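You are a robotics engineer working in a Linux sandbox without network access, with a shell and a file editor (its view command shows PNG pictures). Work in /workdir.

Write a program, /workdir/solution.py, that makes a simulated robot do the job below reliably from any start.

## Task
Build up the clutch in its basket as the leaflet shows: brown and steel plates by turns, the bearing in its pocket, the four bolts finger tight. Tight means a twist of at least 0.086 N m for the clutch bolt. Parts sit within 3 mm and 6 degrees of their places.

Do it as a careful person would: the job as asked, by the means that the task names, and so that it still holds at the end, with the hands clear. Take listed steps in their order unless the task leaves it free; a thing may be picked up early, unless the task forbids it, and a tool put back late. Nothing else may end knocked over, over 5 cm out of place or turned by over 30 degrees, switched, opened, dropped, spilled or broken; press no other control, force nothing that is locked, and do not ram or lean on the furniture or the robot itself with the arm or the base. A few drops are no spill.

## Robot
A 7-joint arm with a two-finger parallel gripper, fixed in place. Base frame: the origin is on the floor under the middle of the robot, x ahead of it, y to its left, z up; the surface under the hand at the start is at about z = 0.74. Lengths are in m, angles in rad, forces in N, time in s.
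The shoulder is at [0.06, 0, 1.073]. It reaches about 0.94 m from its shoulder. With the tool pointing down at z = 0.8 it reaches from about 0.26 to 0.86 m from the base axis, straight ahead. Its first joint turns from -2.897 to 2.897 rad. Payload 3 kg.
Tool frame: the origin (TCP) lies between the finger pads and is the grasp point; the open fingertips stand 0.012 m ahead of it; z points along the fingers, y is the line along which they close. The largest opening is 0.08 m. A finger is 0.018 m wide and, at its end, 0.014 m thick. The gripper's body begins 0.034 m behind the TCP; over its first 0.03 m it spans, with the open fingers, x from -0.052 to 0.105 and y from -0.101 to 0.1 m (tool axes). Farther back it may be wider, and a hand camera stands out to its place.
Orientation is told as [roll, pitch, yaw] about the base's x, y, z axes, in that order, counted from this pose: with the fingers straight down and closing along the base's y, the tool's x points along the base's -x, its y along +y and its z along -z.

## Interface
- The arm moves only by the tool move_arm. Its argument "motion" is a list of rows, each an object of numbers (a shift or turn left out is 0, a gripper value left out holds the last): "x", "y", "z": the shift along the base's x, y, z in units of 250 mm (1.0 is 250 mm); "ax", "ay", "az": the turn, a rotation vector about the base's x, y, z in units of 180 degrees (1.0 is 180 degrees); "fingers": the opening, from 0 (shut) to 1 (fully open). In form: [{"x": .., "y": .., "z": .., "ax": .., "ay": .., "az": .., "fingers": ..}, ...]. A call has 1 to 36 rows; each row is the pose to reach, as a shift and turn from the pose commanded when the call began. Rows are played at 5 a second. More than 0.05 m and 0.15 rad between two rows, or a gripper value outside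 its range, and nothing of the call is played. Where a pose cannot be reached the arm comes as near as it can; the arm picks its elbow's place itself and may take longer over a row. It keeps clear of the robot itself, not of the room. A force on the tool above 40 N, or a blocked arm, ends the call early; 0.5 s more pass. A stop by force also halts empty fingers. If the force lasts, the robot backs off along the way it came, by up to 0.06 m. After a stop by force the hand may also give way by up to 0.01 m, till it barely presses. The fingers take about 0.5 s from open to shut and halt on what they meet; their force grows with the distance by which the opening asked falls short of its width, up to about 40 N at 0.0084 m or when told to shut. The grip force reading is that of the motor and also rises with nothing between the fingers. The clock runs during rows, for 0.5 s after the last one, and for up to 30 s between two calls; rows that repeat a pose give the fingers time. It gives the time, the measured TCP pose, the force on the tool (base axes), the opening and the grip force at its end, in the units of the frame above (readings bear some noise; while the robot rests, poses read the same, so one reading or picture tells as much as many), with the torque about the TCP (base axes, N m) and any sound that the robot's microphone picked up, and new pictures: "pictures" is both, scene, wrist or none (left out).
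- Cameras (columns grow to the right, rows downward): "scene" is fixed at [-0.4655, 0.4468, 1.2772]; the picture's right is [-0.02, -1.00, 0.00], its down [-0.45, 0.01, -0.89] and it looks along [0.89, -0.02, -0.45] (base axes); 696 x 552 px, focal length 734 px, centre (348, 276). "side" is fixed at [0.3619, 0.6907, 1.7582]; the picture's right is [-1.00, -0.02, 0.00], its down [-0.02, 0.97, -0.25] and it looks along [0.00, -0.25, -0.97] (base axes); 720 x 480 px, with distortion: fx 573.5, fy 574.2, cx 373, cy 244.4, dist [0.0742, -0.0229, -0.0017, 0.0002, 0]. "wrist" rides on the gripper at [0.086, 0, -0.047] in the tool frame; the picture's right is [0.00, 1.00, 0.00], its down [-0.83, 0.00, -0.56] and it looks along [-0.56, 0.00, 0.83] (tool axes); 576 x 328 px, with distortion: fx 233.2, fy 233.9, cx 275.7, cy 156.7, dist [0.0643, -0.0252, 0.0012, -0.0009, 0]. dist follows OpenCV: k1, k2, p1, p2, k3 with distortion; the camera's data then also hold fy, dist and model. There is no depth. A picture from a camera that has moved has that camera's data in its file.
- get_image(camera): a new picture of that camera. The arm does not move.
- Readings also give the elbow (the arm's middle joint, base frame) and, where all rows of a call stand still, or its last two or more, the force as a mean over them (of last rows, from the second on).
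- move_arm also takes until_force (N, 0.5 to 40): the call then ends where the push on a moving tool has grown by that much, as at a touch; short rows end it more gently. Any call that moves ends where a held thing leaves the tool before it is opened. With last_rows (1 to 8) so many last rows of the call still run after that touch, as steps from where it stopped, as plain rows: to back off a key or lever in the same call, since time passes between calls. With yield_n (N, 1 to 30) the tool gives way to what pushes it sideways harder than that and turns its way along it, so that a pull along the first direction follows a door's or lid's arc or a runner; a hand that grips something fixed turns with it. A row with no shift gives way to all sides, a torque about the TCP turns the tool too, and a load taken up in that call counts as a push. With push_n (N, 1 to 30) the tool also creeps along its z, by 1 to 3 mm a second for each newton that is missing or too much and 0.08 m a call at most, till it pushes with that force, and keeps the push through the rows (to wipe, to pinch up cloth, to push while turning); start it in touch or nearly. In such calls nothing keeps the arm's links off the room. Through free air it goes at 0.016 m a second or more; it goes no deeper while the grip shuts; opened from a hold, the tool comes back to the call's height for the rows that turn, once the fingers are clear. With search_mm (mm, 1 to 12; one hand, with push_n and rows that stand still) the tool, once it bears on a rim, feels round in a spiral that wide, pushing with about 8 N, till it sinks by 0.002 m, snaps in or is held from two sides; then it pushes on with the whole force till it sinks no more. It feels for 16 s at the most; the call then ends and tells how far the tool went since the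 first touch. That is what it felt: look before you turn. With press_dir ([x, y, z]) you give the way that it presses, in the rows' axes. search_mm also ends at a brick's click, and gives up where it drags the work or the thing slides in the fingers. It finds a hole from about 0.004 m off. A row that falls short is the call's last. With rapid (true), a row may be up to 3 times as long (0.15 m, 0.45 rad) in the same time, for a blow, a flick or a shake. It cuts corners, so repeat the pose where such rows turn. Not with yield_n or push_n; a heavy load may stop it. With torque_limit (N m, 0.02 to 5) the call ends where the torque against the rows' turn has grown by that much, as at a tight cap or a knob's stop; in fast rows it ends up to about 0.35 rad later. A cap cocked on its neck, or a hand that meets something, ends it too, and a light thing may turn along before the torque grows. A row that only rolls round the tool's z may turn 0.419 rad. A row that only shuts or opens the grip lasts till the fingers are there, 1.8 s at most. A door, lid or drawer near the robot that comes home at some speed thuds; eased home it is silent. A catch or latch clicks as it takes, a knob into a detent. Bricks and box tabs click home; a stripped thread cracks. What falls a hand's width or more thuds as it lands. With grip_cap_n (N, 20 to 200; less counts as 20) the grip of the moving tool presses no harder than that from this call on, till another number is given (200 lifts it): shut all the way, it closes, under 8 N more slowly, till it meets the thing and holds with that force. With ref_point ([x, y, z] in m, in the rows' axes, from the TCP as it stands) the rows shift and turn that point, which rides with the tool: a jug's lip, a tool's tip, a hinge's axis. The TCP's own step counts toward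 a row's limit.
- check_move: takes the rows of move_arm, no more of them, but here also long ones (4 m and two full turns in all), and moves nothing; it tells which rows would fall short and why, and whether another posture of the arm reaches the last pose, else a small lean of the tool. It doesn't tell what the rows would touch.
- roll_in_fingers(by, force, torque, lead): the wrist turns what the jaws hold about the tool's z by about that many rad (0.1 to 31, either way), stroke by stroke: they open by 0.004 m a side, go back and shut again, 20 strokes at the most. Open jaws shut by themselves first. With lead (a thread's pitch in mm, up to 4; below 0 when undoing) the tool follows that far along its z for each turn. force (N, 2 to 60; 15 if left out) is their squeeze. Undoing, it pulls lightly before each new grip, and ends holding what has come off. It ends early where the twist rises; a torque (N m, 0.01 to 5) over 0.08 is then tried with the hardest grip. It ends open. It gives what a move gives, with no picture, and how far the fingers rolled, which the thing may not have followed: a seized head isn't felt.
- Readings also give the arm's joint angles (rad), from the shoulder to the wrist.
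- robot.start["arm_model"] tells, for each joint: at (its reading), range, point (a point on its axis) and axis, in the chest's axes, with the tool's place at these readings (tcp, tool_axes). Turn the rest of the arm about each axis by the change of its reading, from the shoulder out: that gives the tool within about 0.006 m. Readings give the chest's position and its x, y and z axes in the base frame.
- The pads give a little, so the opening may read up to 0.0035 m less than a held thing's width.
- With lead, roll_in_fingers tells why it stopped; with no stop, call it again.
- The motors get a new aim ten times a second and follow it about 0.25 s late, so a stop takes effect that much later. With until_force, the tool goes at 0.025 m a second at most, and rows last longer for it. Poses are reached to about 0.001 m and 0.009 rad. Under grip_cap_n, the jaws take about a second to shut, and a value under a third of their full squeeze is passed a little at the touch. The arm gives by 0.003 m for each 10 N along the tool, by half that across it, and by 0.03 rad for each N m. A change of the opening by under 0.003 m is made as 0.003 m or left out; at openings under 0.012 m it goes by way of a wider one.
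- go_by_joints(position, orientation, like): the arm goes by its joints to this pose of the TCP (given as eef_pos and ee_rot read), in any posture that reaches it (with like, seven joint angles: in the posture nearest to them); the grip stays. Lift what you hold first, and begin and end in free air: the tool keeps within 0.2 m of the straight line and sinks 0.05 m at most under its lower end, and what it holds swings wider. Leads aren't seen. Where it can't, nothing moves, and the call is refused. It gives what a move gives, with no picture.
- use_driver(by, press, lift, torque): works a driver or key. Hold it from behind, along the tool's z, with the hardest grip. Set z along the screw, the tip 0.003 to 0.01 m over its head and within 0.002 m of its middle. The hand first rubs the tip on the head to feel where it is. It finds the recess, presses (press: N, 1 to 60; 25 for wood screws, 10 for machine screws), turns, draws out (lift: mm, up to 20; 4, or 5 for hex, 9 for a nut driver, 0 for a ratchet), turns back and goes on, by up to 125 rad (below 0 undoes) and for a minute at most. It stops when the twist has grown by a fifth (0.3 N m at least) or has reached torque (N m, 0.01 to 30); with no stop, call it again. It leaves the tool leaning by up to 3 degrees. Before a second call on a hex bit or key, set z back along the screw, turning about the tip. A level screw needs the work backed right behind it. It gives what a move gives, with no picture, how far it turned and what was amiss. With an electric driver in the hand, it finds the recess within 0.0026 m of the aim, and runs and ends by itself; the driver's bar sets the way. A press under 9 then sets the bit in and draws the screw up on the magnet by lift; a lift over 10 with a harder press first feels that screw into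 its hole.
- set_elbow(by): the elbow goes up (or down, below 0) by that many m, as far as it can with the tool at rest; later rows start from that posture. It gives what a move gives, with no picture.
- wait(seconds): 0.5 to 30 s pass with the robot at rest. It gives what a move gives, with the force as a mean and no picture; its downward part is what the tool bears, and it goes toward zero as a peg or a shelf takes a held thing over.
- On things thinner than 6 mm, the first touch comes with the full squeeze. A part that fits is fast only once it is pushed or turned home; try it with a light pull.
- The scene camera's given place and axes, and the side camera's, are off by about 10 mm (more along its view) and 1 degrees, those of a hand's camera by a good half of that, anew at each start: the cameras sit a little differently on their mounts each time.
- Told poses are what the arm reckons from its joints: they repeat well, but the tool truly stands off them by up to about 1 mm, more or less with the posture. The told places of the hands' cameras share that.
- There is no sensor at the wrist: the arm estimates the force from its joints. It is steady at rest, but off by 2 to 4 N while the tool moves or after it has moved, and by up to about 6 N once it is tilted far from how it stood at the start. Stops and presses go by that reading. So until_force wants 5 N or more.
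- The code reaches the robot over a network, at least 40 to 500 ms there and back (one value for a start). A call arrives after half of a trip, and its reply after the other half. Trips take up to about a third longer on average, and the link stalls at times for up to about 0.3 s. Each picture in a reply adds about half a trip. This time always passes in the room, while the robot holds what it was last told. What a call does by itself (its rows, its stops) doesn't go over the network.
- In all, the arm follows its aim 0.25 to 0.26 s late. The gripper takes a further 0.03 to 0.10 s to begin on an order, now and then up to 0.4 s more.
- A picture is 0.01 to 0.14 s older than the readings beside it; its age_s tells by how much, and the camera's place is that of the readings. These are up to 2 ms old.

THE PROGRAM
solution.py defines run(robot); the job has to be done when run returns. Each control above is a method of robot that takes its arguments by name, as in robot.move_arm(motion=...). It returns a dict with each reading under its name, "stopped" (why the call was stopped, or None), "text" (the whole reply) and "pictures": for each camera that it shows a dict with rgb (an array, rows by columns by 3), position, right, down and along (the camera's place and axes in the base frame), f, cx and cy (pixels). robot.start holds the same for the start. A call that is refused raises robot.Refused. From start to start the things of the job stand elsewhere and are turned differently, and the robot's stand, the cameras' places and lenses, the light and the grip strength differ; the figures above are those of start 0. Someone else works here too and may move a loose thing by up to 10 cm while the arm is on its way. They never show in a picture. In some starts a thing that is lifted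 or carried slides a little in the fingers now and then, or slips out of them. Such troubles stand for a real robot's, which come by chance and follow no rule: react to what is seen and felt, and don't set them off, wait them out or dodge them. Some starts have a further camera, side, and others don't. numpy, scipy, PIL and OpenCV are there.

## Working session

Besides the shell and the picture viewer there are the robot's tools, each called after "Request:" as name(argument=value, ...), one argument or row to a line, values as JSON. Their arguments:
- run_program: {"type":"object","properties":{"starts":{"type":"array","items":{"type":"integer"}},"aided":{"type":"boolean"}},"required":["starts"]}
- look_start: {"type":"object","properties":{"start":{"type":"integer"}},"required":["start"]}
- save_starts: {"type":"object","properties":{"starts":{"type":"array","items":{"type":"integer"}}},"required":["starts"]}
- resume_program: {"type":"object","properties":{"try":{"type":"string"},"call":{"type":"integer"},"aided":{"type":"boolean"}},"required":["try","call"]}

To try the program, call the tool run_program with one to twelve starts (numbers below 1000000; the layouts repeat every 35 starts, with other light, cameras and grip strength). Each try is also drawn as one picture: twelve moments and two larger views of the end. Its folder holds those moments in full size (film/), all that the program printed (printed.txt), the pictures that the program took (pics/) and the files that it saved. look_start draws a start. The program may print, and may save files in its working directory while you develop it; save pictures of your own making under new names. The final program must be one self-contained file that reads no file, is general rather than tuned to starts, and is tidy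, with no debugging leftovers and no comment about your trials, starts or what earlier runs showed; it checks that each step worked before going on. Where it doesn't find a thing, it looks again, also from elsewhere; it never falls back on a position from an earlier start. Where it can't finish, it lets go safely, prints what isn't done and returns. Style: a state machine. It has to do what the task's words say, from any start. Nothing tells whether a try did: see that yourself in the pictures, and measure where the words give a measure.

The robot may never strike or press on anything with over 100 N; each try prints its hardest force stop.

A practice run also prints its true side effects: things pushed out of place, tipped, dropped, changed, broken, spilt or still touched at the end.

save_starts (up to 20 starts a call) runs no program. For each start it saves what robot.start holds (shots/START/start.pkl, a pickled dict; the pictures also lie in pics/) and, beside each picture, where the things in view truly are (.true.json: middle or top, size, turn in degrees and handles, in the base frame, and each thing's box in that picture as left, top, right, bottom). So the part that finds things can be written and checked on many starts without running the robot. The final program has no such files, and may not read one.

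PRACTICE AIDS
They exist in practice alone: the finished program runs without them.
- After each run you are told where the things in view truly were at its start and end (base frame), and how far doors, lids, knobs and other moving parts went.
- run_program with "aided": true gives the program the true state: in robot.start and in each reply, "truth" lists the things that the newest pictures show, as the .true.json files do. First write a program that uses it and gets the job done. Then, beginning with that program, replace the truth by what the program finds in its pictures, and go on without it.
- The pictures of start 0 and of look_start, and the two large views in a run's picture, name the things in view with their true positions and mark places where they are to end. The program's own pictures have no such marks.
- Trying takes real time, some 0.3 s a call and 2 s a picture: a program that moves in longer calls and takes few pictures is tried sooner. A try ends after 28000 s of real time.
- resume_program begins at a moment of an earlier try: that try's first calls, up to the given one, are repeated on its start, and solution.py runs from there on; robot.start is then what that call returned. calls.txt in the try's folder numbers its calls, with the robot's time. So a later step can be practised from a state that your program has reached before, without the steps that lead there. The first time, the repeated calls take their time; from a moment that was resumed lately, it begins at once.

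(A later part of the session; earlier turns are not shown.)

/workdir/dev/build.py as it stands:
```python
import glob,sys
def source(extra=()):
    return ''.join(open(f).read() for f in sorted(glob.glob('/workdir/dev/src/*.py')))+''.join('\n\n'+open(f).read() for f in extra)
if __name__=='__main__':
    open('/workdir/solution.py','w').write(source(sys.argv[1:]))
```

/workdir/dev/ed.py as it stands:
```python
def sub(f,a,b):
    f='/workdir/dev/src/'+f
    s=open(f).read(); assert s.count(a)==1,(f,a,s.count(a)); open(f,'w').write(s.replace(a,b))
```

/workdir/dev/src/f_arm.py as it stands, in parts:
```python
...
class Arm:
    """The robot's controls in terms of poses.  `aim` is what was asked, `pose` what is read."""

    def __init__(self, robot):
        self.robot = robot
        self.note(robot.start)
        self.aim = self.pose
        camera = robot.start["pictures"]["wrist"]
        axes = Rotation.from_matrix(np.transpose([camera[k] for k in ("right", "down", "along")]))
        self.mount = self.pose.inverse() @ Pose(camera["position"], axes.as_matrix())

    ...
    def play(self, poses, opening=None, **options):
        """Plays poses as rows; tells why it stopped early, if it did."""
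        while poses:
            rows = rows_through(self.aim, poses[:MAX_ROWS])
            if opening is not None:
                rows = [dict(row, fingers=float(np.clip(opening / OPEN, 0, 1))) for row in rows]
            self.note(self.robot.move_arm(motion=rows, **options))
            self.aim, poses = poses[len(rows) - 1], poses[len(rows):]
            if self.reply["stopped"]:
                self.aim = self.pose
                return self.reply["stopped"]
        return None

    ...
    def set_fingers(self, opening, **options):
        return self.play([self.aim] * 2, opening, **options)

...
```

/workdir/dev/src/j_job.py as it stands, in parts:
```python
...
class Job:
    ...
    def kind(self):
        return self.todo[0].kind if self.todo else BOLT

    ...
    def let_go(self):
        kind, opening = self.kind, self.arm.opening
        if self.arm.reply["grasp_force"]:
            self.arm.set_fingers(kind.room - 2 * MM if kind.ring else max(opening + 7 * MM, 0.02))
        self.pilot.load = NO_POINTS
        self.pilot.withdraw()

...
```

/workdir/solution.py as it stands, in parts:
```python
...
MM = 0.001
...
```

```bash
cd /workdir/dev; cat src/d_vision.py
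```

```text
# ------------------------------------------------------------------ seeing

FINGERTIP = 12 * MM                # ahead of the TCP
FINGER_WIDTH, FINGER_THICKNESS = 18 * MM, 14 * MM
FINGER_SECTIONS = MM * np.array([  # z, half width, inner and outer face beyond the opening
    [12, 9, 0, 14], [-8, 9, 0, 15], [-8, 9, 7, 16], [-26, 10.5, 17, 26], [-36, 10.5, 12, 26]])
EDGE_CHANNELS = np.array([[1 / 3, 1 / 3, 1 / 3], [1.0, -1.0, 0.0], [0.0, -1.0, 1.0]])


def finger_sections(opening, side):
    """Corners of the cross sections of a finger, in tool axes."""
    return np.array([[[x, side * (opening / 2 + y), z] for x in (-half, half) for y in faces]
                     for z, half, *faces in FINGER_SECTIONS])


def ramp(value, none, full):
    return np.clip((value - none) / (full - none), 0, 1)


def bench_colour(rgb):
    """Log colour of the green bench in a picture: the reference for all other colours."""
    log = np.log(cv2.blur(rgb, (5, 5))[::3, ::3].reshape(-1, 3) + 4)
    over_red, over_blue = log[:, 1] - log[:, 0], log[:, 1] - log[:, 2]
    green = (over_red + over_blue > 0.3) & (over_red > 0.1) & (over_blue > 0)
    return np.median(log[green] if green.sum() > 50 else log, axis=0)


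class Colours:
    """How far (0 to 1) pixels have each of the colours that occur on the bench."""

    def __init__(self, rgb, reference):
        log = np.log(np.maximum(rgb, 0) + 4) - reference
        self.r, self.b = log[..., 0] - log[..., 1], log[..., 2] - log[..., 1]
        self.light = log[..., 1]

    def green(self):
        return ramp(np.hypot(self.r, self.b), 0.2, 0.1)

    def blue(self):
        return ramp(self.b - 0.8 * self.r, 0.05, 0.18) * ramp(self.b, 0.14, 0.24)

    def grey(self):
        neutral = ramp(np.hypot(self.r - 0.27, self.b - 0.15), 0.2, 0.09)
        return neutral * ramp(self.light, -0.55, -0.3)

    def black(self):
        return ramp(self.light, -0.15, -0.5) * ramp(np.abs(self.r - 0.32), 0.27, 0.14) \
            * ramp(np.abs(self.b - 0.14), 0.24, 0.12)

    def gold(self):
        return ramp(-self.b - 1.3 * self.r, -0.36, -0.22) * ramp(self.r, 0.12, 0.22)

    def wood(self):
        return ramp(self.r - self.b, 0.25, 0.42) * ramp(self.r, 1.05, 0.9) * (1 - self.gold())

    def brown(self):
        return self.wood() * ramp(self.r - 0.3 * self.light, 0.4, 0.55)

    def red(self):
        return ramp(self.r + self.b, 0.55, 0.95)


class View:
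    """A picture of the hand camera, with the pose and opening of the hand."""

    def __init__(self, picture, tool, opening, mount):
        self.rgb = picture["rgb"].astype(np.float32)
        self.smooth = cv2.GaussianBlur(self.rgb, (0, 0), 0.6)
        self.reference = bench_colour(self.rgb)
        self.focal = np.array([picture["f"], picture.get("fy", picture["f"])])
        self.centre = np.array([picture["cx"], picture["cy"]])
        self.distortion = np.array(picture.get("dist", np.zeros(5)), float)
        self.tool, self.opening = tool, opening
        self.set_mount(mount)

    def set_mount(self, mount):
        self.camera = self.tool @ mount
        covered = np.zeros(self.rgb.shape[:2], np.uint8)
        for side in (-1, 1):
            corners = self.project(self.tool(finger_sections(self.opening, side)))
            for pair in zip(corners, corners[1:]):
                hull = cv2.convexHull(np.vstack(pair).round().astype(np.int32))
                cv2.fillConvexPoly(covered, hull, 1)
        covered[[0, -1]] = covered[:, [0, -1]] = 1
        self.clear = 1 - cv2.dilate(covered, np.ones((5, 5), np.uint8))

    def project(self, points):
        local = (points - self.camera.p) @ self.camera.R
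        depth = np.maximum(local[..., 2], 1e-4)
        x, y = local[..., 0] / depth, local[..., 1] / depth
        k1, k2, p1, p2, k3 = self.distortion
        r2 = np.minimum(x * x + y * y, 2.6)
        gain = 1 + r2 * (k1 + r2 * (k2 + r2 * k3)) + 2 * np.clip(p1 * y + p2 * x, -0.1, 0.1)
        pixels = np.stack([x * gain + p2 * r2, y * gain + p1 * r2], axis=-1) * self.focal
        return np.clip(pixels + self.centre, -9999, 9999)

    def sample(self, image, pixels, method=cv2.INTER_LINEAR):
        grid = pixels.reshape(-1, *pixels.shape[-2:]).astype(np.float32)
        return cv2.remap(image, grid, None, method).reshape(pixels.shape[:-1] + image.shape[2:])

    def shows(self, pixels):
        return self.sample(self.clear, pixels, cv2.INTER_NEAREST) > 0

    def colours_at(self, points):
        """The colours seen towards points of the room, and which points are in view."""
        pixels = self.project(points)
        return Colours(self.sample(self.smooth, pixels), self.reference), self.shows(pixels)


@dataclass
class Edges:
    """Model points paired with the picture edges found beside them."""
    view: View
    points: np.ndarray
    normals: np.ndarray
    targets: np.ndarray
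    weights: np.ndarray

    def errors(self, pose):
        return np.sum((self.targets - self.view.project(pose(self.points))) * self.normals, axis=1)

    def slopes(self, pose):
        """How far each point moves across its edge for a nudge of the pose."""
        camera, points = self.view.camera, pose(self.points)
        local = (points - camera.p) @ camera.R
        along = -np.sum(self.normals * local[:, :2], axis=1) / local[:, 2]
        shift = np.c_[self.normals, along] * (self.view.focal[0] / local[:, 2:]) @ camera.R.T
        return np.c_[shift, np.cross(points - pose.p, shift)]


def seen_outline(view, shape, pose, covers=()):
    """The outline that a view can show: model points, pixels, normals, which bound the body."""
    points, tangents, outward = shape.outline(pose.inverse()(view.camera.p))
    pixels = view.project(pose(points))
    along = view.project(pose(points + tangents * 1e-4)) - pixels
    normals = unit(along[:, ::-1] * [1, -1])
    way_out = np.sum((view.project(pose(points + outward * 1e-4)) - pixels) * normals, axis=1)
    normals[way_out < 0] *= -1
    seen = view.shows(pixels)
    for solid in covers:
        seen &= ~solid.hides(pose(points), view.camera.p)
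    return points[seen], pixels[seen], normals[seen], way_out[seen] != 0


def find_edges(view, shape, pose, reach, covers=(), colour=None):
    """Looks up to `reach` pixels across the outline for the most fitting edges."""
    points, pixels, normals, bounding = seen_outline(view, shape, pose, covers)
    if not len(points):
        return Edges(view, points, normals, pixels, np.zeros(0))
    steps = np.arange(-reach - 1.5, reach + 1.6, 0.5)
    across = pixels[:, None] + steps[:, None] * normals[:, None]
    along = (normals[:, ::-1] * [1, -1])[:, None]
    profile = sum(view.sample(view.smooth, across + k * along) for k in (-1, 0, 1)) / 3
    brightness = profile.mean(axis=(1, 2))[:, None] + 20
    rise = length((profile[:, 3:-1] - profile[:, 1:-3]) @ EDGE_CHANNELS.T) / brightness
    before, peak, after = rise[:, :-2], rise[:, 1:-1], rise[:, 2:]
    merit = np.where((peak >= before) & (peak > after), peak ** 2 / (peak ** 2 + 0.06 ** 2), 0)
    if colour is not None:
        likeness = colour(Colours(profile, view.reference))
        drop = likeness[:, :-6] - likeness[:, 6:]
        merit[bounding] *= np.clip(0.15 + 3 * drop[bounding], 0, 1)
    best = np.argmax(merit * np.exp(-0.5 * (steps[3:-3] / reach) ** 2), axis=1)
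    chosen = np.arange(len(points)), best
    bend = np.minimum(before[chosen] - 2 * peak[chosen] + after[chosen], -1e-9)
    offset = steps[3:-3][best] + np.clip(0.25 * (before[chosen] - after[chosen]) / bend, -0.5, 0.5)
    return Edges(view, points, normals, pixels + offset[:, None] * normals, merit[chosen])


@dataclass
class Fit:
    pose: Pose
    quality: float            # share of the visible outline that lies on edges
    count: int                # outline points in view
    information: np.ndarray   # inverse covariance of the pose, from the pictures alone


def spread(xy, z, tilt, yaw):
    """Uncertainty of a pose, in mm and degrees."""
    return np.array([xy * MM, xy * MM, z * MM, tilt * DEG, tilt * DEG, yaw * DEG])


def fit_shape(views, shape, guess, doubt, reaches=(5, 3, 2, 1.5), covers=(), colour=None):
    """Moves a shape from `guess`, which is uncertain by `doubt`, onto the edges in the views."""
    pose, prior = guess, np.diag(doubt ** -2.0)
    for reach in reaches:
        found = [find_edges(view, shape, pose, reach, covers, colour) for view in views]
        merits = np.concatenate([edges.weights for edges in found])
        for tolerance in reach * np.array([1.0, 0.6, 0.4, 0.4]):
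            errors = np.concatenate([edges.errors(pose) for edges in found])
            slopes = np.concatenate([edges.slopes(pose) for edges in found])
            weights = merits / (1 + (errors / tolerance) ** 2) ** 2 / (0.5 * reach) ** 2
            information = slopes.T @ (slopes * weights[:, None])
            pull = slopes.T @ (weights * errors) - prior @ pose.step_from(guess)
            pose = pose.nudged(np.linalg.solve(information + prior, pull))
    quality = np.sum(merits * np.exp(-0.5 * (errors / 0.7) ** 2)) / max(len(merits), 20)
    return Fit(pose, float(quality), len(merits), information)


def best_fit(views, shape, guesses, doubt, *options, **named):
    fits = [fit_shape(views, shape, guess, doubt, *options, **named) for guess in guesses]
    return max(fits, key=lambda fit: fit.quality)


def slide_onto_edges(view, shape, guess, reach, covers=()):
    """Shifts a pose across the view, by up to `reach` pixels, to where its outline fits best."""
    _, pixels, normals, _ = seen_outline(view, shape, guess, covers)
    if not len(pixels):
        return guess
    channels = np.log(cv2.GaussianBlur(view.rgb, (0, 0), 1.2) + 20) @ EDGE_CHANNELS.T
    slopes = [slope.astype(np.float32) for slope in np.gradient(channels, axis=(1, 0))]
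    steps = np.arange(-reach, reach + 0.1, 1.5)
    shifts = np.array(list(itertools.product(steps, steps)))
    rise = length(sum(view.sample(slope, shifts[:, None] + pixels) * normals[:, [axis]]
                      for axis, slope in enumerate(slopes)))
    best = shifts[np.argmax(np.mean(rise / (rise + 0.04), axis=1))]
    depth = view.camera.inverse()(guess(shape.points.mean(axis=0)))[2]
    return guess.shifted(view.camera.R[:, :2] @ (best / view.focal * depth))


class Plan:
    """A level grid of points in the room, on which pictures are compared with stencils."""

    def __init__(self, frame, half_x, half_y, cell):
        self.frame, self.cell = frame, cell
        self.local = self.grid(half_x, half_y)
        self.points = frame(self.local)

    def grid(self, *halves):
        x, y = (np.arange(-round(h / self.cell), round(h / self.cell) + 1) for h in halves)
        return np.stack(np.broadcast_arrays(x[:, None], y, 0), axis=-1) * self.cell

    def means(self, values, weights, stencil):
        """The weighted mean of `values` under a stencil, for each place of its middle."""
        kernel = (stencil / stencil.sum()).astype(np.float32)
        total, weight = (cv2.filter2D(layer.astype(np.float32), -1, kernel,
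                                      borderType=cv2.BORDER_CONSTANT)
                         for layer in (values * weights, weights))
        return total / np.maximum(weight, 0.6)


def find_basket(view, height):
    """The best place for a square blue base under a round grey body, and how well it fits."""
    plan = Plan(flat_pose([*view.tool.p[:2], height + 7 * MM]), 0.45, 0.45, 2.5 * MM)
    colours, seen = view.colours_at(plan.points)
    blue, green = colours.blue(), colours.green()
    patch = plan.grid(0.11, 0.11)
    body = plan.means(np.maximum(colours.grey(), colours.black()), seen, length(patch) < 0.055)
    best = 0.0, None
    for yaw in np.arange(0, 90, 3) * DEG:
        square = np.abs(patch @ turn(Z * yaw)).max(axis=-1) - BASE_HALF
        corners = plan.means(blue - green, seen, (square < 0) & (length(patch) > 0.063))
        border = plan.means(green - blue, seen, (square > 0) & (square < 10 * MM))
        score = body * np.maximum(corners, 0) * np.maximum(border, 0)
        if score.max() > best[0]:
            place = plan.points.reshape(-1, 3)[score.argmax()]
            best = float(score.max()), flat_pose([*place[:2], height], yaw)
    return best


def solve_mount(views, fits, mount, basket, told):
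    """The camera's mount and the basket's pose that explain the fits of several views best."""
    seen = [view.camera.inverse() @ fit.pose for view, fit in zip(views, fits)]
    arm_noise = np.diag(spread(0.3, 0.3, 0.08, 0.08) ** 2)
    scales = [np.linalg.cholesky(np.linalg.inv(np.linalg.inv(fit.information) + arm_noise)).T
              for fit in fits]

    def errors(step):
        trial_mount, trial_basket = mount.nudged(step[:6]), basket.nudged(step[6:])
        terms = [scale @ (view.tool @ trial_mount @ pose).step_from(trial_basket)
                 for view, pose, scale in zip(views, seen, scales)]
        return np.concatenate([*terms, trial_mount.step_from(told) / spread(6, 6, 0.7, 0.7),
                               trial_basket.axis[:2] / (0.03 * DEG)])

    step = least_squares(errors, np.zeros(12), x_scale=MM, loss="soft_l1", f_scale=2.0).x
    basket = basket.nudged(step[6:])
    return mount.nudged(step[:6]), flat_pose(basket.p, basket.yaw)
```

```bash
cd /workdir/dev; head -150 /workdir/runs/026_start44/log.txt | cut -c1-220 | tail -115
```

```text
   measure brown plate q 0.17 at [236.63 256.79   3.01] tilt 0.1
examine t 46
   [t 52.4 real 45 n16 p [244.1 430.9 825.7] err [ 0.1 -0.6  0.1  1.5 -0.8  4.1] F [-0.1, -1.6, 0.7, 0.16] w 80.0 g 0  ]
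   [view 13]
   [t 55.1 real 48 n9 p [277.2 415.3 824.3] err [-0.2  0.8  0.2 -3.6 -2.6 -1.9] F [-0.2, -1.8, 0.3, 0.1] w 80.0 g 0  ]
   [view 14]
   measure brown plate q 0.84 at [-149.04    7.4    13.26] tilt 0.1
   rack 0.47 at [-146.92    1.04    0.  ] yaw 90
   grasp cost 1.26 own 0.00 final True twist -14 lean 0 r 469 yaw 4 room 31 obstruction 0.00 tips 7.7
pick t 55
   [t 60.6 real 52 n18 p [274.1 416.2 783.5] err [-0.6 -0.6 -0.   2.7 -5.1  1.2] F [-0.2, -0.7, -0.8, 0.17] w 31.3 g 0  ]
   [view 15]
   hover q 0.68 n 142 moved [-0.95  0.12 -0.12  2.79 -0.56  0.96]
   [t 62.2 real 54 n4 p [273.9 417.1 783.5] err [-0.2 -0.1  0.  -2.  -0.4  0. ] F [0.0, -0.3, -1.3, 0.16] w 31.3 g 0  ]
   [t 64.8 real 56 n10 p [274.5 417.5 759.2] err [ 0.4  0.3 -0.3 -2.  -0.4  0. ] F [-0.3, 0.2, 0.5, 0.18] w 31.3 g 0  ]
   [t 70.7 real 62 n2 p [274.6 417.5 759.3] err [ 0.5  0.3 -0.2 -2.  -0.4  0. ] F [-0.3, 0.3, 0.6, 0.17] w 42.1 g 0  ]
   [t 72.1 real 64 n4 p [274.2 417.3 784.3] err [ 0.1  0.1 -0.2 -2.  -0.4  0. ] F [-0.3, 0.2, -0.2, -0.11] w 42.1 g 0  ]
carry t 72
   release at [ 0.   0.  50.6], twist 77 lean 0 w 42.1
   [t 76.3 real 69 n17 p [384.6 518.  840.6] err [ 0.   0.3 -0.1 -8.8 -1.  -0.9] F [0.2, 0.1, -0.5, 0.07] w 42.1 g 0  ]
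check_hold t 76
   [view 16]
   hold same 0.59 n 130 other 0.45 n 130 [ 0.04 -0.01  1.68 16.88 26.   -1.35]
   in hand q 0.59 n 130 moved [-0.09 -0.    0.3  -1.57  1.26 -2.36] slide 0.3
set_in t 76
   [t 78.0 real 72 n4 p [384.9 517.8 840.6] err [ 0.3 -0.2  0.   6.8 -0.   0.1] F [0.3, -0.3, 0.5, 0.06] w 42.1 g 0  ]
   off by [ 0.26  0.21 -0.37  4.79 -0.78  1.49]
   [t 82.0 real 77 n17 p [385.4 517.6 796.6] err [ 0.8 -0.4  0.   7.5 -0.7  0.1] F [-0.9, -0.3, 0.2, 0.13] w 42.1 g 0  ]
   part at [ 0.57 -0.51 50.23]
   [t 84.1 real 79 n7 p [385.5 517.9 852.3] err [ 0.9 -0.1 -0.3  7.5 -0.7  0.1] F [0.0, 0.2, -0.8, -0.03] w 42.1 g 0  ]
verify t 84
   [t 86.1 real 81 n6 p [399.3 507.  859.1] err [ 0.7 -0.1 -0.3  3.2 -4.4  1. ] F [0.8, 0.6, 0.4, 0.03] w 43.0 g 0  ]
   [view 17]
   seated q 0.30 n 96 off [ 0.17 -0.19 -5.08  0.53  0.7  -0.05]
   [t 90.5 real 87 n17 p [395.2 530.5 859.3] err [ 0.1  0.2 -0.1 -6.4 -0.7 -2.6] F [-1.1, 0.4, -0.6, 0.01] w 43.0 g 0  ]
   [view 18]
   seated q 0.31 n 192 off [ 0.2  -0.23 -4.94 -0.6   0.44 -1.09]
   [t 97.5 real 97 n29 p [374.9 503.  859.6] err [-0.5 -0.6  0.2  0.4 -5.  -0.2] F [0.7, -1.3, -0.1, 0.06] w 43.0 g 0  ]
   [view 19]
   seated q 0.29 n 286 off [ 0.19 -0.28 -4.86  1.18  0.04 -2.03]
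Setback: the brown plate does not sit in its place
recover t 98
   [t 100.7 real 102 n3 p [374.8 502.9 875. ] err [-0.1 -0.1  0.4  0.   0.   0. ] F [-1.1, -0.1, -0.2, -0.07] w 43.0 g 0  ]
survey t 101
   [t 104.1 real 106 n13 p [154.  499.4 885.9] err [ 0.1  0.4  0.3 -1.6  2.3  0.9] F [-0.1, -1.8, 0.5, -0.1] w 43.0 g 0  ]
   [view 20]
   [t 107.3 real 112 n11 p [265.5 377.6 885.8] err [ 0.  -0.4  0.2 -1.  -1.8 -0.6] F [0.2, -0.6, -0.7, 0.1] w 43.0 g 0  ]
   [view 21]
   [t 110.4 real 117 n11 p [377.3 264.7 885.4] err [-0.1  0.2 -0.2  1.   3.5  4.9] F [0.3, -0.9, -0.2, 0.01] w 43.0 g 0  ]
   [view 22]
   [t 114.4 real 122 n15 p [568.3 449.1 894.8] err [ 0.1  0.3 -0.4 -0.2 -4.1 -3.8] F [-2.4, -1.9, 0.3, 0.08] w 43.0 g 0  ]
   [view 23]
   [t 117.8 real 126 n12 p [442.4 574.1 895.6] err [ 0.1 -0.   0.4 -4.4  0.6  2.9] F [-0.3, 0.8, -0.1, 0.06] w 43.0 g 0  ]
   [view 24]
   [t 121.8 real 132 n15 p [270.9 728.5 885.6] err [-0.1 -0.   0.  -1.9  0.7 -2.1] F [-0.5, -1.2, -0.1, 0.22] w 43.0 g 0  ]
   [view 25]
choose t 122
   measure brown plate q 0.67 at [-11.95 155.02   7.91] tilt 7.3
   measure brown plate q 0.41 at [183.38 202.42   8.51] tilt 6.7
   measure brown plate q 0.16 at [ 120.37 -241.56    3.12] tilt 0.0
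   measure brown plate q 0.64 at [-146.37  221.61   13.11] tilt 0.2
   measure brown plate q 0.19 at [-92.29 163.32   3.31] tilt 0.1
examine t 122
   [t 127.8 real 142 n13 p [158.7 567.5 825.3] err [ 0.2  0.1 -0.5  3.4 -0.4 -3.5] F [-1.8, -2.8, 0.5, -0.08] w 43.0 g 0  ]
   [view 26]
   [t 130.6 real 146 n9 p [121.6 570.7 824.9] err [ 0.3 -0.8  0.6  2.2  1.8 -1.4] F [-0.3, -0.6, -0.8, -0.02] w 43.0 g 0  ]
   [view 27]
   measure brown plate q 0.65 at [-146.11  222.47   13.3 ] tilt 0.1
   rack 0.12 at [-103.68  222.46    0.  ] yaw -0
   grasp cost 0.67 own 0.00 final True twist 51 lean 0 r 575 yaw 90 room 31 obstruction 0.00 tips 7.8
pick t 131
   [t 137.1 real 152 n23 p [124.1 571.7 783.4] err [-0.5  0.8 -0.2  1.8 -0.3  1. ] F [0.1, 0.1, 0.4, 0.24] w 30.7 g 0  ]
   [view 28]
   hover q 0.48 n 142 moved [ 0.32 -0.12 -0.15  2.17  0.82  1.51]
   [t 138.7 real 153 n4 p [125.2 570.9 783.5] err [0.1 0.2 0.1 0.  0.  0. ] F [0.8, 0.0, 0.4, 0.18] w 30.7 g 0  ]
   [t 141.3 real 154 n10 p [125.1 571.  759.2] err [ 0.   0.3 -0.2  0.   0.   0. ] F [-0.7, -1.9, -1.1, 0.17] w 30.7 g 0  ]
   [t 147.1 real 163 n2 p [125.1 571.  759.4] err [ 0.   0.3  0.   0.7 -0.7 -0. ] F [-0.6, -1.9, -0.7, 0.17] w 40.9 g 0  ]
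   [t 148.5 real 165 n4 p [124.8 570.4 784.2] err [-0.3 -0.3 -0.2  0.   0.   0. ] F [-1.0, -0.7, -0.9, -0.19] w 40.9 g 0  ]
carry t 148
   release at [ 0.   0.  50.6], twist 77 lean 0 w 40.9
   [t 152.5 real 173 n16 p [385.1 516.9 840.4] err [-0.1 -0.1 -0.2  3.2  1.1  1.9] F [0.4, -0.4, -0.8, 0.14] w 40.9 g 0  ]
check_hold t 152
   [view 29]
   hold same 0.42 n 128 other 0.40 n 130 [  0.2    0.09  -1.15   6.3  -20.4    1.08]
   in hand q 0.42 n 128 moved [ 0.19  0.14 -0.07  5.85  3.63 -1.37] slide 0.2
set_in t 152
   [t 154.2 real 176 n4 p [385.2 516.9 840.3] err [ 0.1  0.  -0.1  5.9 -1.7  0. ] F [0.3, -0.3, -0.6, 0.12] w 40.9 g 0  ]
   off by [-0.02 -0.36 -0.28  1.95  1.47  3.24]
   [t 158.2 real 182 n17 p [385.3 517.1 796.7] err [ 0.2  0.2  0.3  5.9 -1.7  0. ] F [-1.8, -1.3, -0.2, 0.14] w 40.9 g 0  ]
   part at [-0.05 -0.16 50.72]
   [t 160.0 real 183 n2 p [385.5 517.1 796.7] err [ 0.4  0.2  0.3 -0.5 -2.4  0. ] F [-2.3, -1.5, 0.8, 0.1] w 28.6 g 0  ]
   [t 162.0 real 184 n7 p [385.  516.8 852.5] err [-0.1 -0.1  0.1 -0.5 -2.4  0. ] F [-0.5, -0.4, 0.5, -0.13] w 28.6 g 0  ]
verify t 162
   [t 163.9 real 185 n6 p [398.7 506.8 859.4] err [ 0.1 -0.3 -0.  -0.4 -4.5  0. ] F [1.6, -0.2, -0.7, -0.04] w 80.0 g 0  ]
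   [view 30]
   seated q 0.57 n 100 off [ 0.64 -0.5  -1.03  1.36  1.18  3.44]
choose t 164
   measure steel plate q 0.86 at [ -23.3  -225.54   11.74] tilt 0.0
   measure steel plate q 0.62 at [-145.84 -197.26   11.88] tilt 0.1
   measure steel plate q 0.49 at [  91.24 -249.89   11.63] tilt 0.2
   measure steel plate q 0.37 at [153.9  -22.96   4.93] tilt 0.3
   measure steel plate q 0.15 at [  24.53 -285.57    1.76] tilt 0.0
   measure steel plate q 0.23 at [183.06 192.53  11.84] tilt 0.3
   measure steel plate q 0.23 at [-147.08  187.57   12.43] tilt 0.1
examine t 164
   [t 170.5 real 193 n14 p [400.9 300.7 825.1] err [ 0.3  0.3  0.5  3.   4.4 -2.8] F [-0.3, -1.0, 0.9, 0.17] w 80.0 g 0  ]
   [view 31]
   [t 173.3 real 196 n9 p [422.7 270.3 823.1] err [-0.6 -0.4  0.   1.8 -2.4  5.3] F [0.0, -1.4, 0.3, -0.05] w 80.0 g 0  ]
   [view 32]
   measure steel plate q 0.92 at [-145.64 -197.52   12.11] tilt 0.0
   rack 0.54 at [-117.02 -226.17    0.  ] yaw -0
   grasp cost 1.17 own 0.00 final True twist 2 lean 0 r 454 yaw -5 room 26 obstruction 0.00 tips 6.6
pick t 173
   [t 178.3 real 201 n16 p [422.3 274.8 783.3] err [ 0.2  0.5 -0.1  3.5  2.9  1. ] F [-0.7, 0.4, 0.8, 0.07] w 25.6 g 0  ]
   [view 33]
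```

```bash
cd /workdir/dev; for s in 36 39 47 53 59 62 68; do echo "=== $s"; grep -n -m1 -B22 'Setback' /workdir/runs/026_start$s/log.txt | cut -c1-190 | grep -v view | tail -20; done
```

```text
=== 36
201-check_hold t 278
203-   hold same 0.62 n 131 other 0.60 n 133 [-0.55 -0.12  0.15 -2.22 -6.65 -2.18]
204-   in hand q 0.62 n 131 moved [-0.48 -0.11  0.2  -2.34 -0.49 -1.37] slide 0.5
205-set_in t 278
206-   [t 280.4 real 278 n4 p [493.  551.3 841.5] err [ 0.7 -0.1  0.2  0.   0.   0. ] F [-1.6, -0.1, -1.7, -0.02] w 42.6 g 0  ]
207-   [t 282.0 real 280 n4 p [492.2 551.  840.1] err [ 0.9 -0.4 -0.2  0.   0.   0. ] F [-1.5, -0.4, -1.7, 0.03] w 42.6 g 0  ]
208-   [t 283.7 real 281 n4 p [491.9 552.  841.2] err [ 0.6 -0.4 -0.1  0.   0.   0. ] F [-2.0, -0.4, -1.9, -0.02] w 42.6 g 0  ]
209-   off by [-0.14  0.31  0.36  0.94  3.09  0.03]
210-   [t 287.9 real 286 n17 p [492.  552.3 796.3] err [ 0.7 -0.1  0.   0.   0.   0. ] F [-1.3, 0.1, 0.1, 0.03] w 42.6 g 0  ]
211-   part at [ 0.39  0.48 50.06]
212-   [t 290.2 real 289 n7 p [491.9 551.9 852. ] err [ 0.6 -0.5 -0.3  0.   0.   0. ] F [-0.3, -0.5, -0.6, -0.27] w 42.6 g 0  ]
213-verify t 290
214-   [t 292.4 real 292 n5 p [502.  549.5 861.6] err [ 0.5 -0.3  0.2 -0.7  5.6  0. ] F [-1.7, -0.5, 0.1, -0.02] w 44.2 g 0  ]
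216-   seated q 0.64 n 101 off [ 0.44 -0.42 -5.29 -0.74 -0.29  0.49]
217-   [t 297.7 real 298 n17 p [494.3 562.4 861.3] err [ 0.1  0.5 -0.1  0.3 -2.8  1.4] F [-1.4, -1.4, -0.8, 0.02] w 44.2 g 0  ]
219-   seated q 0.62 n 197 off [ 0.37 -0.16 -5.67  0.34  0.62 -0.16]
220-   [t 305.4 real 309 n29 p [489.3 542.  860.9] err [-0.  -0.4 -0.5 -1.6  1.2  3.8] F [-1.5, -1.3, -0.3, -0.2] w 44.2 g 0  ]
222-   seated q 0.57 n 294 off [ 0.25 -0.27 -5.85 -0.5   0.35  0.97]
223:Setback: the brown plate does not sit in its place
=== 39
88-   [t 100.6 real 96 n11 p [395.2 216.6 757.9] err [ 0.6  0.6 -0.2  0.   0.   0. ] F [-1.8, -2.5, 2.0, 0.22] w 25.7 g 0  ]
89-   [t 106.4 real 103 n2 p [395.2 216.6 757.9] err [ 0.6  0.6 -0.2  1.4 -1.5  0. ] F [-1.8, -2.1, 1.8, 0.21] w 34.3 g 0  ]
90-   [t 107.8 real 105 n4 p [394.9 216.4 782.9] err [ 0.3  0.4 -0.2  0.   0.   0. ] F [-0.8, -2.3, -2.8, 0.05] w 34.3 g 0  ]
91-carry t 108
92-   release at [ 0.   0.  50.6], twist 76 lean 0 w 34.3
93-   [t 112.1 real 111 n17 p [350.1 482.5 839. ] err [ 0.5  0.9 -0.3  1.3  3.2 -2.5] F [-1.1, -2.7, 0.1, 0.02] w 34.3 g 0  ]
94-check_hold t 112
96-   hold same 0.71 n 118 other 0.71 n 118 [-0.23  0.07  0.18 -1.47 -1.06 -1.74]
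97-   in hand q 0.71 n 118 moved [-0.24  0.07  0.19 -1.36 -1.16 -1.43] slide 0.3
98-set_in t 112
99-   [t 113.8 real 114 n4 p [350.2 480.8 838.9] err [ 0.1 -0.7 -0.1 -4.9  0.9  2. ] F [2.0, -1.7, -1.7, -0.01] w 34.3 g 0  ]
100-   [t 115.2 real 116 n4 p [349.8 482.1 839.9] err [-0.3 -0.4 -0.1 -4.9  0.9  2. ] F [1.9, -1.0, -0.4, 0.01] w 34.3 g 0  ]
101-   [t 116.6 real 117 n4 p [350.2 480.8 839.7] err [ 0.1 -0.7 -0.3 -4.9  0.9  2. ] F [0.3, 0.7, -0.7, 0.14] w 34.3 g 0  ]
102-   off by [ 0.44 -0.65  0.21 -3.73 -2.83  0.97]
103-   [t 120.6 real 122 n17 p [350.  481.4 797.2] err [-0.1 -0.1  0.2 -4.9  0.9 -0. ] F [0.6, -2.4, 1.4, 0.23] w 34.3 g 0  ]
104-   part at [ 0.13 -0.23 51.31]
105-   [t 122.7 real 124 n7 p [350.1 481.1 852.5] err [ 0.  -0.4 -0.5 -4.9  0.9  2. ] F [0.4, -2.5, -0.3, -0.05] w 34.3 g 0  ]
106-verify t 123
107-   [t 129.8 real 132 n10 p [317.6 501.4 822.2] err [  0.5  -1.    7.4 -11.4  -2.5  -2.9] F [-0.6, 1.2, 1.1, 0.01] w 35.0 g 0 stopped in row 9: the force on the tool passed its limit at 4
108:Setback: the arm was stopped on its way: stopped in row 9: the force on the tool passed its limit at 40 N (the readings are from after the stop); the commanded pose is now the measured o
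=== 47
97-   off by [ 0.18  0.01 -0.03 -3.22 -0.86  0.23]
98-   [t 136.9 real 132 n17 p [562.3 481.7 796.8] err [ 0.3  0.4 -0.2  0.   0.   0. ] F [-0.1, 0.5, -1.8, -0.05] w 34.6 g 0  ]
99-   part at [ 0.62 -0.07 50.37]
100-   [t 139.3 real 136 n7 p [562.8 481.3 852.6] err [ 0.8  0.  -0.4  0.   0.   0. ] F [0.7, -0.2, -2.5, -0.19] w 34.6 g 0  ]
101-verify t 139
102-   [t 144.5 real 141 n17 p [535.1 511.2 834.2] err [ 1.   0.3 -0.4 -1.2  1.2 -4.6] F [1.3, -0.1, -2.1, 0.03] w 35.3 g 0  ]
104-   seated q 0.49 n 123 off [ 0.03 -0.02 -0.65  0.52 -0.76 -2.17]
105-choose t 144
106-examine t 144
107-   [t 149.8 real 148 n15 p [267.6 553.5 804.8] err [-0.3 -0.3  0.   6.6 -4.1  3.5] F [1.3, -1.6, -1.4, 0.05] w 35.3 g 0  ]
109-   [t 154.2 real 153 n9 p [292.3 542.7 810.4] err [-0.1  0.2  0.  -2.4  4.4  2.8] F [0.7, -0.7, -2.6, -0.24] w 35.3 g 0  ]
111-   measure brown plate q 0.73 at [-144.12  219.69   13.4 ] tilt 0.2
112-   rack 0.35 at [-98.51 220.92   0.  ] yaw 0
113-   grasp cost 0.57 own 0.00 final True twist 69 lean 0 r 589 yaw 89 room 31 obstruction 0.00 tips 7.8
114-pick t 154
115-   [t 158.3 real 159 n7 p [304.4 536.1 784.2] err [-0.3  0.2  0.4  0.8 -1.1 -3. ] F [-0.8, 0.6, 0.2, -0.02] w 31.2 g 0  ]
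117-   hover q 0.65 n 141 moved [ 0.25 -0.25 -0.16  0.82 -1.3  -0.11]
118-   [t 161.3 real 162 n10 p [304.6 536.4 766.9] err [ 0.2  0.3  6.7  3.5 -3.6 -0. ] F [1.0, 1.0, 0.0, -0.13] w 31.2 g 0 stopped in row 9: the force on the tool changed by as much as was a
119:Setback: the fingers do not get at the brown plate
=== 53
232-   [t 288.7 real 289 n16 p [420.  481.6 838.8] err [-0.5  0.2 -0.8  2.5 -2.7 -2.5] F [0.7, -1.4, 0.3, 0.07] w 35.1 g 0  ]
233-check_hold t 289
235-   hold same 0.69 n 114 other 0.69 n 114 [-0.08  0.02  0.3  -1.89  0.18 -0.39]
236-   in hand q 0.69 n 114 moved [-0.06  0.02  0.28 -1.66  0.35 -0.32] slide 0.3
237-set_in t 289
238-   [t 291.0 real 292 n4 p [421.6 480.9 840.2] err [ 0.6 -0.7  0.4  0.   0.   0. ] F [0.5, -0.6, -0.7, 0.07] w 35.1 g 0  ]
239-   [t 292.6 real 294 n4 p [420.3 481.6 840.2] err [0.3 0.  0.4 0.  0.  0. ] F [0.4, -0.2, -0.6, 0.12] w 35.1 g 0  ]
240-   off by [-0.26  0.25  0.35  1.11 -1.79 -2.18]
241-   [t 296.8 real 300 n17 p [420.3 481.5 797.3] err [ 0.3 -0.1  0.5  0.   0.   0. ] F [-0.9, 1.1, 1.2, 0.11] w 35.1 g 0  ]
242-   part at [-0.07  0.29 51.05]
243-   [t 299.0 real 302 n7 p [420.  481.6 853. ] err [0.  0.  0.2 0.  0.  0. ] F [0.0, -0.6, -1.2, 0.03] w 35.1 g 0  ]
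244-verify t 299
245-   [t 301.9 real 306 n6 p [428.8 478.4 867.3] err [ 0.1 -0.5  0.2 -3.4 -1.2  4.1] F [1.2, 0.1, 0.0, 0.05] w 36.4 g 0  ]
247-   seated q 0.37 n 131 off [ 0.15  0.16 -4.97 -0.22  0.27 -2.72]
248-   [t 307.8 real 313 n17 p [423.  490.2 867.5] err [ 0.   0.6  0.4 -1.2  3.4  0.5] F [0.4, -0.2, -0.6, -0.01] w 36.4 g 0  ]
250-   seated q 0.35 n 261 off [-0.01  0.27 -5.16  0.02  1.3   0.97]
251-   [t 316.3 real 325 n29 p [418.  472.8 866.9] err [ 0.  -0.4 -0.2  3.   4.  -3.1] F [0.3, 0.0, 1.1, 0.11] w 36.4 g 0  ]
253-   seated q 0.32 n 389 off [-0.04  0.25 -5.22  0.22  1.79  0.2 ]
254:Setback: the steel plate does not sit in its place
=== 59
51-carry t 76
52-   release at [ 0.   0.  50.6], twist 87 lean 0 w 41.7
53-   [t 81.0 real 73 n18 p [491.3 482.2 841. ] err [ 0.6 -0.  -0.2 -4.6  3.4 -0.9] F [0.0, -1.3, 0.4, -0.08] w 41.7 g 0  ]
54-check_hold t 81
56-   hold same 0.61 n 129 other 0.54 n 129 [ -0.64   0.09  -0.62  -8.83 -12.86  -1.91]
57-   in hand q 0.61 n 129 moved [-0.69  0.02  0.06  2.31 -0.52  0.64] slide 0.7
58-set_in t 81
59-   off by [ 0.13  0.44 -0.26 -2.62  2.14 -1.54]
60-   [t 85.6 real 79 n17 p [491.4 482.1 797.3] err [ 0.1 -0.1  0.3  0.   0.   0. ] F [-0.3, -0.8, -0.4, 0.04] w 41.7 g 0  ]
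61-   part at [ 0.38  0.08 50.64]
62-   [t 87.7 real 81 n7 p [491.  482.2 853.2] err [-0.3  0.   0.2  0.   0.   0. ] F [-0.6, -0.6, -0.8, -0.03] w 41.7 g 0  ]
63-verify t 88
64-   [t 89.7 real 84 n5 p [501.  471.1 856.6] err [-0.3  0.2  0.2  7.7  2.5 -2.6] F [-0.2, -0.8, 0.0, -0.11] w 42.6 g 0  ]
66-   seated q 0.36 n 98 off [ 0.3  -0.01 -5.48 -0.24 -0.67 -1.85]
67-   [t 94.6 real 91 n17 p [501.4 491.8 856.2] err [-0.5 -0.1 -0.2  5.7 -1.1 -0.2] F [0.5, -0.9, -0.4, -0.14] w 42.6 g 0  ]
69-   seated q 0.33 n 192 off [ -0.08   0.15  -3.97  -1.78  -1.1  -11.46]
70-   [t 102.0 real 101 n29 p [481.  471.3 856.8] err [ 0.7 -0.2  0.4  3.6 -0.5  4.2] F [0.1, 0.1, -1.3, -0.02] w 42.6 g 0  ]
72-   seated q 0.31 n 291 off [ 0.08  0.08 -5.1  -0.25  0.35 -7.78]
73:Setback: the brown plate does not sit in its place
=== 62
55-carry t 79
56-   release at [ 0.   0.  49.6], twist 78 lean 0 w 42.0
57-   [t 83.5 real 74 n18 p [420.1 553.  842.3] err [ 0.3  0.2  0.2  0.2  0.4 -1.1] F [0.1, 0.4, -0.2, -0.03] w 42.0 g 0  ]
58-check_hold t 84
60-   hold same 0.61 n 130 other 0.50 n 129 [ -0.71   0.31  -0.25   9.07 -10.9   -3.08]
61-   in hand q 0.61 n 130 moved [-0.63  0.16  0.2   3.19  3.37  0.23] slide 0.7
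62-set_in t 84
63-   off by [-0.27  0.48 -0.04  0.11 -4.22 -1.35]
64-   [t 87.9 real 81 n17 p [420.2 553.1 796.9] err [ 0.1  0.1 -0.4  0.   0.   0. ] F [0.9, 0.1, 0.4, 0.04] w 42.0 g 0  ]
65-   part at [ 0.32  0.51 49.16]
66-   [t 90.0 real 84 n7 p [419.9 552.9 853.1] err [-0.2 -0.1 -0.2  2.1 -2.1 -0. ] F [0.1, -0.7, 0.7, 0.11] w 42.0 g 0  ]
67-verify t 90
68-   [t 97.7 real 92 n10 p [387.1 575.3 815.2] err [ 0.2 -0.2 -0.3  2.3 -2.7 -2.3] F [2.8, 0.5, 0.6, -0.13] w 43.2 g 0  ]
70-   seated q 0.33 n 106 off [ 0.43 -0.21  8.4   0.1  -0.34  0.69]
71-   [t 100.7 real 97 n9 p [426.7 549.6 857.6] err [-0.5  0.4  0.6  1.7 -1.1  7.6] F [0.5, 0.2, -0.9, -0.06] w 43.2 g 0  ]
73-   seated q 0.30 n 209 off [-0.54  0.26 -5.53  0.43  1.01  3.45]
74-   [t 105.4 real 103 n17 p [423.5 558.8 856. ] err [ 0.1 -0.3 -1.  -2.2  0.3 -7. ] F [1.4, -1.2, -0.1, -0.05] w 43.2 g 0  ]
76-   seated q 0.29 n 304 off [ 0.07  0.13 -2.12  0.61  0.9   4.69]
77:Setback: the brown plate does not sit in its place
=== 68
95-   [t 121.8 real 115 n17 p [315.  517.6 839.9] err [ 0.1  0.2 -0.1  1.3 -0.7 -3.8] F [-0.7, -0.6, -0.5, -0.13] w 34.4 g 0  ]
96-check_hold t 122
98-   hold same 0.78 n 113 other 0.78 n 113 [-0.36 -0.01 -0.09 -1.26  1.46 -0.95]
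99-   in hand q 0.78 n 113 moved [-0.37 -0.01 -0.08 -1.27  1.32 -1.34] slide 0.4
100-set_in t 122
101-   off by [-0.2   0.45 -0.04 -0.51 -0.76 -2.43]
102-   [t 125.1 real 120 n17 p [314.7 517.6 814.3] err [-0.3  0.  17.4  0.   0.   0. ] F [-0.4, -1.2, 1.1, -0.17] w 34.4 g 0 stopped in row 11: the force on the tool changed by as much as wa
103-   part at [-0.04  0.66 67.96]
104-   [t 129.2 real 125 n3 p [315.1 517.1 796.7] err [  0.4  -0.5 -17.6  -6.3   3.6  -9. ] F [-1.6, -1.9, 1.2, -0.27] w 34.4 g 0 stopped in row 3: it sank and bears again, or is held from t
105-   searched, part at [-0.15  0.02 50.36]
106-   [t 131.3 real 127 n7 p [314.9 517.  852.6] err [-0.2 -0.1 -0.1 -1.4  1.4 -1. ] F [-1.8, -0.6, -0.8, -0.17] w 34.4 g 0  ]
107-verify t 131
108-   [t 133.7 real 130 n7 p [317.4 516.1 855.9] err [ 0.1  0.1 -0.3 -0.9  2.7  4.4] F [-1.8, -1.0, 1.4, -0.16] w 35.0 g 0  ]
110-   seated q 0.42 n 123 off [ 0.39 -0.18 -1.99  0.69  2.08 -2.8 ]
111-   [t 138.9 real 136 n17 p [316.2 519.4 856.3] err [-0.2 -0.2  0.1 -0.9 -1.8 -6.2] F [-0.2, -1.0, -0.6, -0.16] w 35.0 g 0  ]
113-   seated q 0.37 n 246 off [ 0.09  0.11 -3.72 -0.07  0.29  1.27]
114-   [t 146.7 real 146 n29 p [314.  515.1 856.1] err [ 0.3 -0.  -0.1 -2.7  3.6 -0.8] F [0.1, -1.1, -0.4, -0.24] w 35.0 g 0  ]
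116-   seated q 0.35 n 366 off [ 0.03  0.07 -3.75 -0.93 -0.62  2.45]
117:Setback: the steel plate does not sit in its place
```

```bash
cd /workdir/dev; cat ed.py; python3 - <<'E'
from ed import sub
sub('f_arm.py','''        self.aim = self.pose
        camera = robot.start''','''        self.aim, self.asked = self.pose, self.opening
        camera = robot.start''')
sub('f_arm.py','''    """The robot's controls in terms of poses.  `aim` is what was asked, `pose` what is read."""''','''    """The robot's controls.  `aim` and `asked` were ordered, `pose` and `opening` are read."""''')
sub('f_arm.py','''            if opening is not None:
                rows =''','''            if opening is not None:
                self.asked = opening
                rows =''')
sub('j_job.py','''        kind, opening = self.kind, self.arm.opening
        if self.arm.reply["grasp_force"]:
            self.arm.set_fingers(kind.room - 2 * MM if kind.ring else max(opening + 7 * MM, 0.02))
''','''        arm, kind = self.arm, self.kind
        if arm.asked == kind.shut:
            arm.set_fingers(kind.room - 2 * MM if kind.ring else max(arm.opening + 7 * MM, 0.02))
''')
E
python3 build.py log.py; grep -n "asked" /workdir/solution.py; tail -30 /workdir/runs/026_start47/printed.txt | cut -c1-200
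```

```text
def sub(f,a,b):
    f='/workdir/dev/src/'+f
    s=open(f).read(); assert s.count(a)==1,(f,a,s.count(a)); open(f,'w').write(s.replace(a,b))
757:    """The robot's controls.  `aim` and `asked` were ordered, `pose` and `opening` are read."""
762:        self.aim, self.asked = self.pose, self.opening
794:                self.asked = opening
1511:        if arm.asked == kind.shut:
Setback: the fingers do not get at the brown plate (t 161)
Setback: the fingers do not get at the brown plate (t 216)
Setback: the fingers do not get at the brown plate (t 293)
Setback: the fingers do not get at the brown plate (t 372)
Setback: the brown plate does not sit in its place (t 489)
Setback: the brown plate does not go in (t 642)
Setback: the brown plate is not where it was (t 662)
Setback: no brown plate is in sight (t 719)
Setback: the fingers do not get at the brown plate (t 798)
Setback: the brown plate is not where it was (t 904)
Not done: brown plate not fitted; steel plate not fitted; brown plate not fitted; steel plate not fitted; brown plate not fitted; pressure plate not fitted; spring not fitted; spring not fitted; sprin
```

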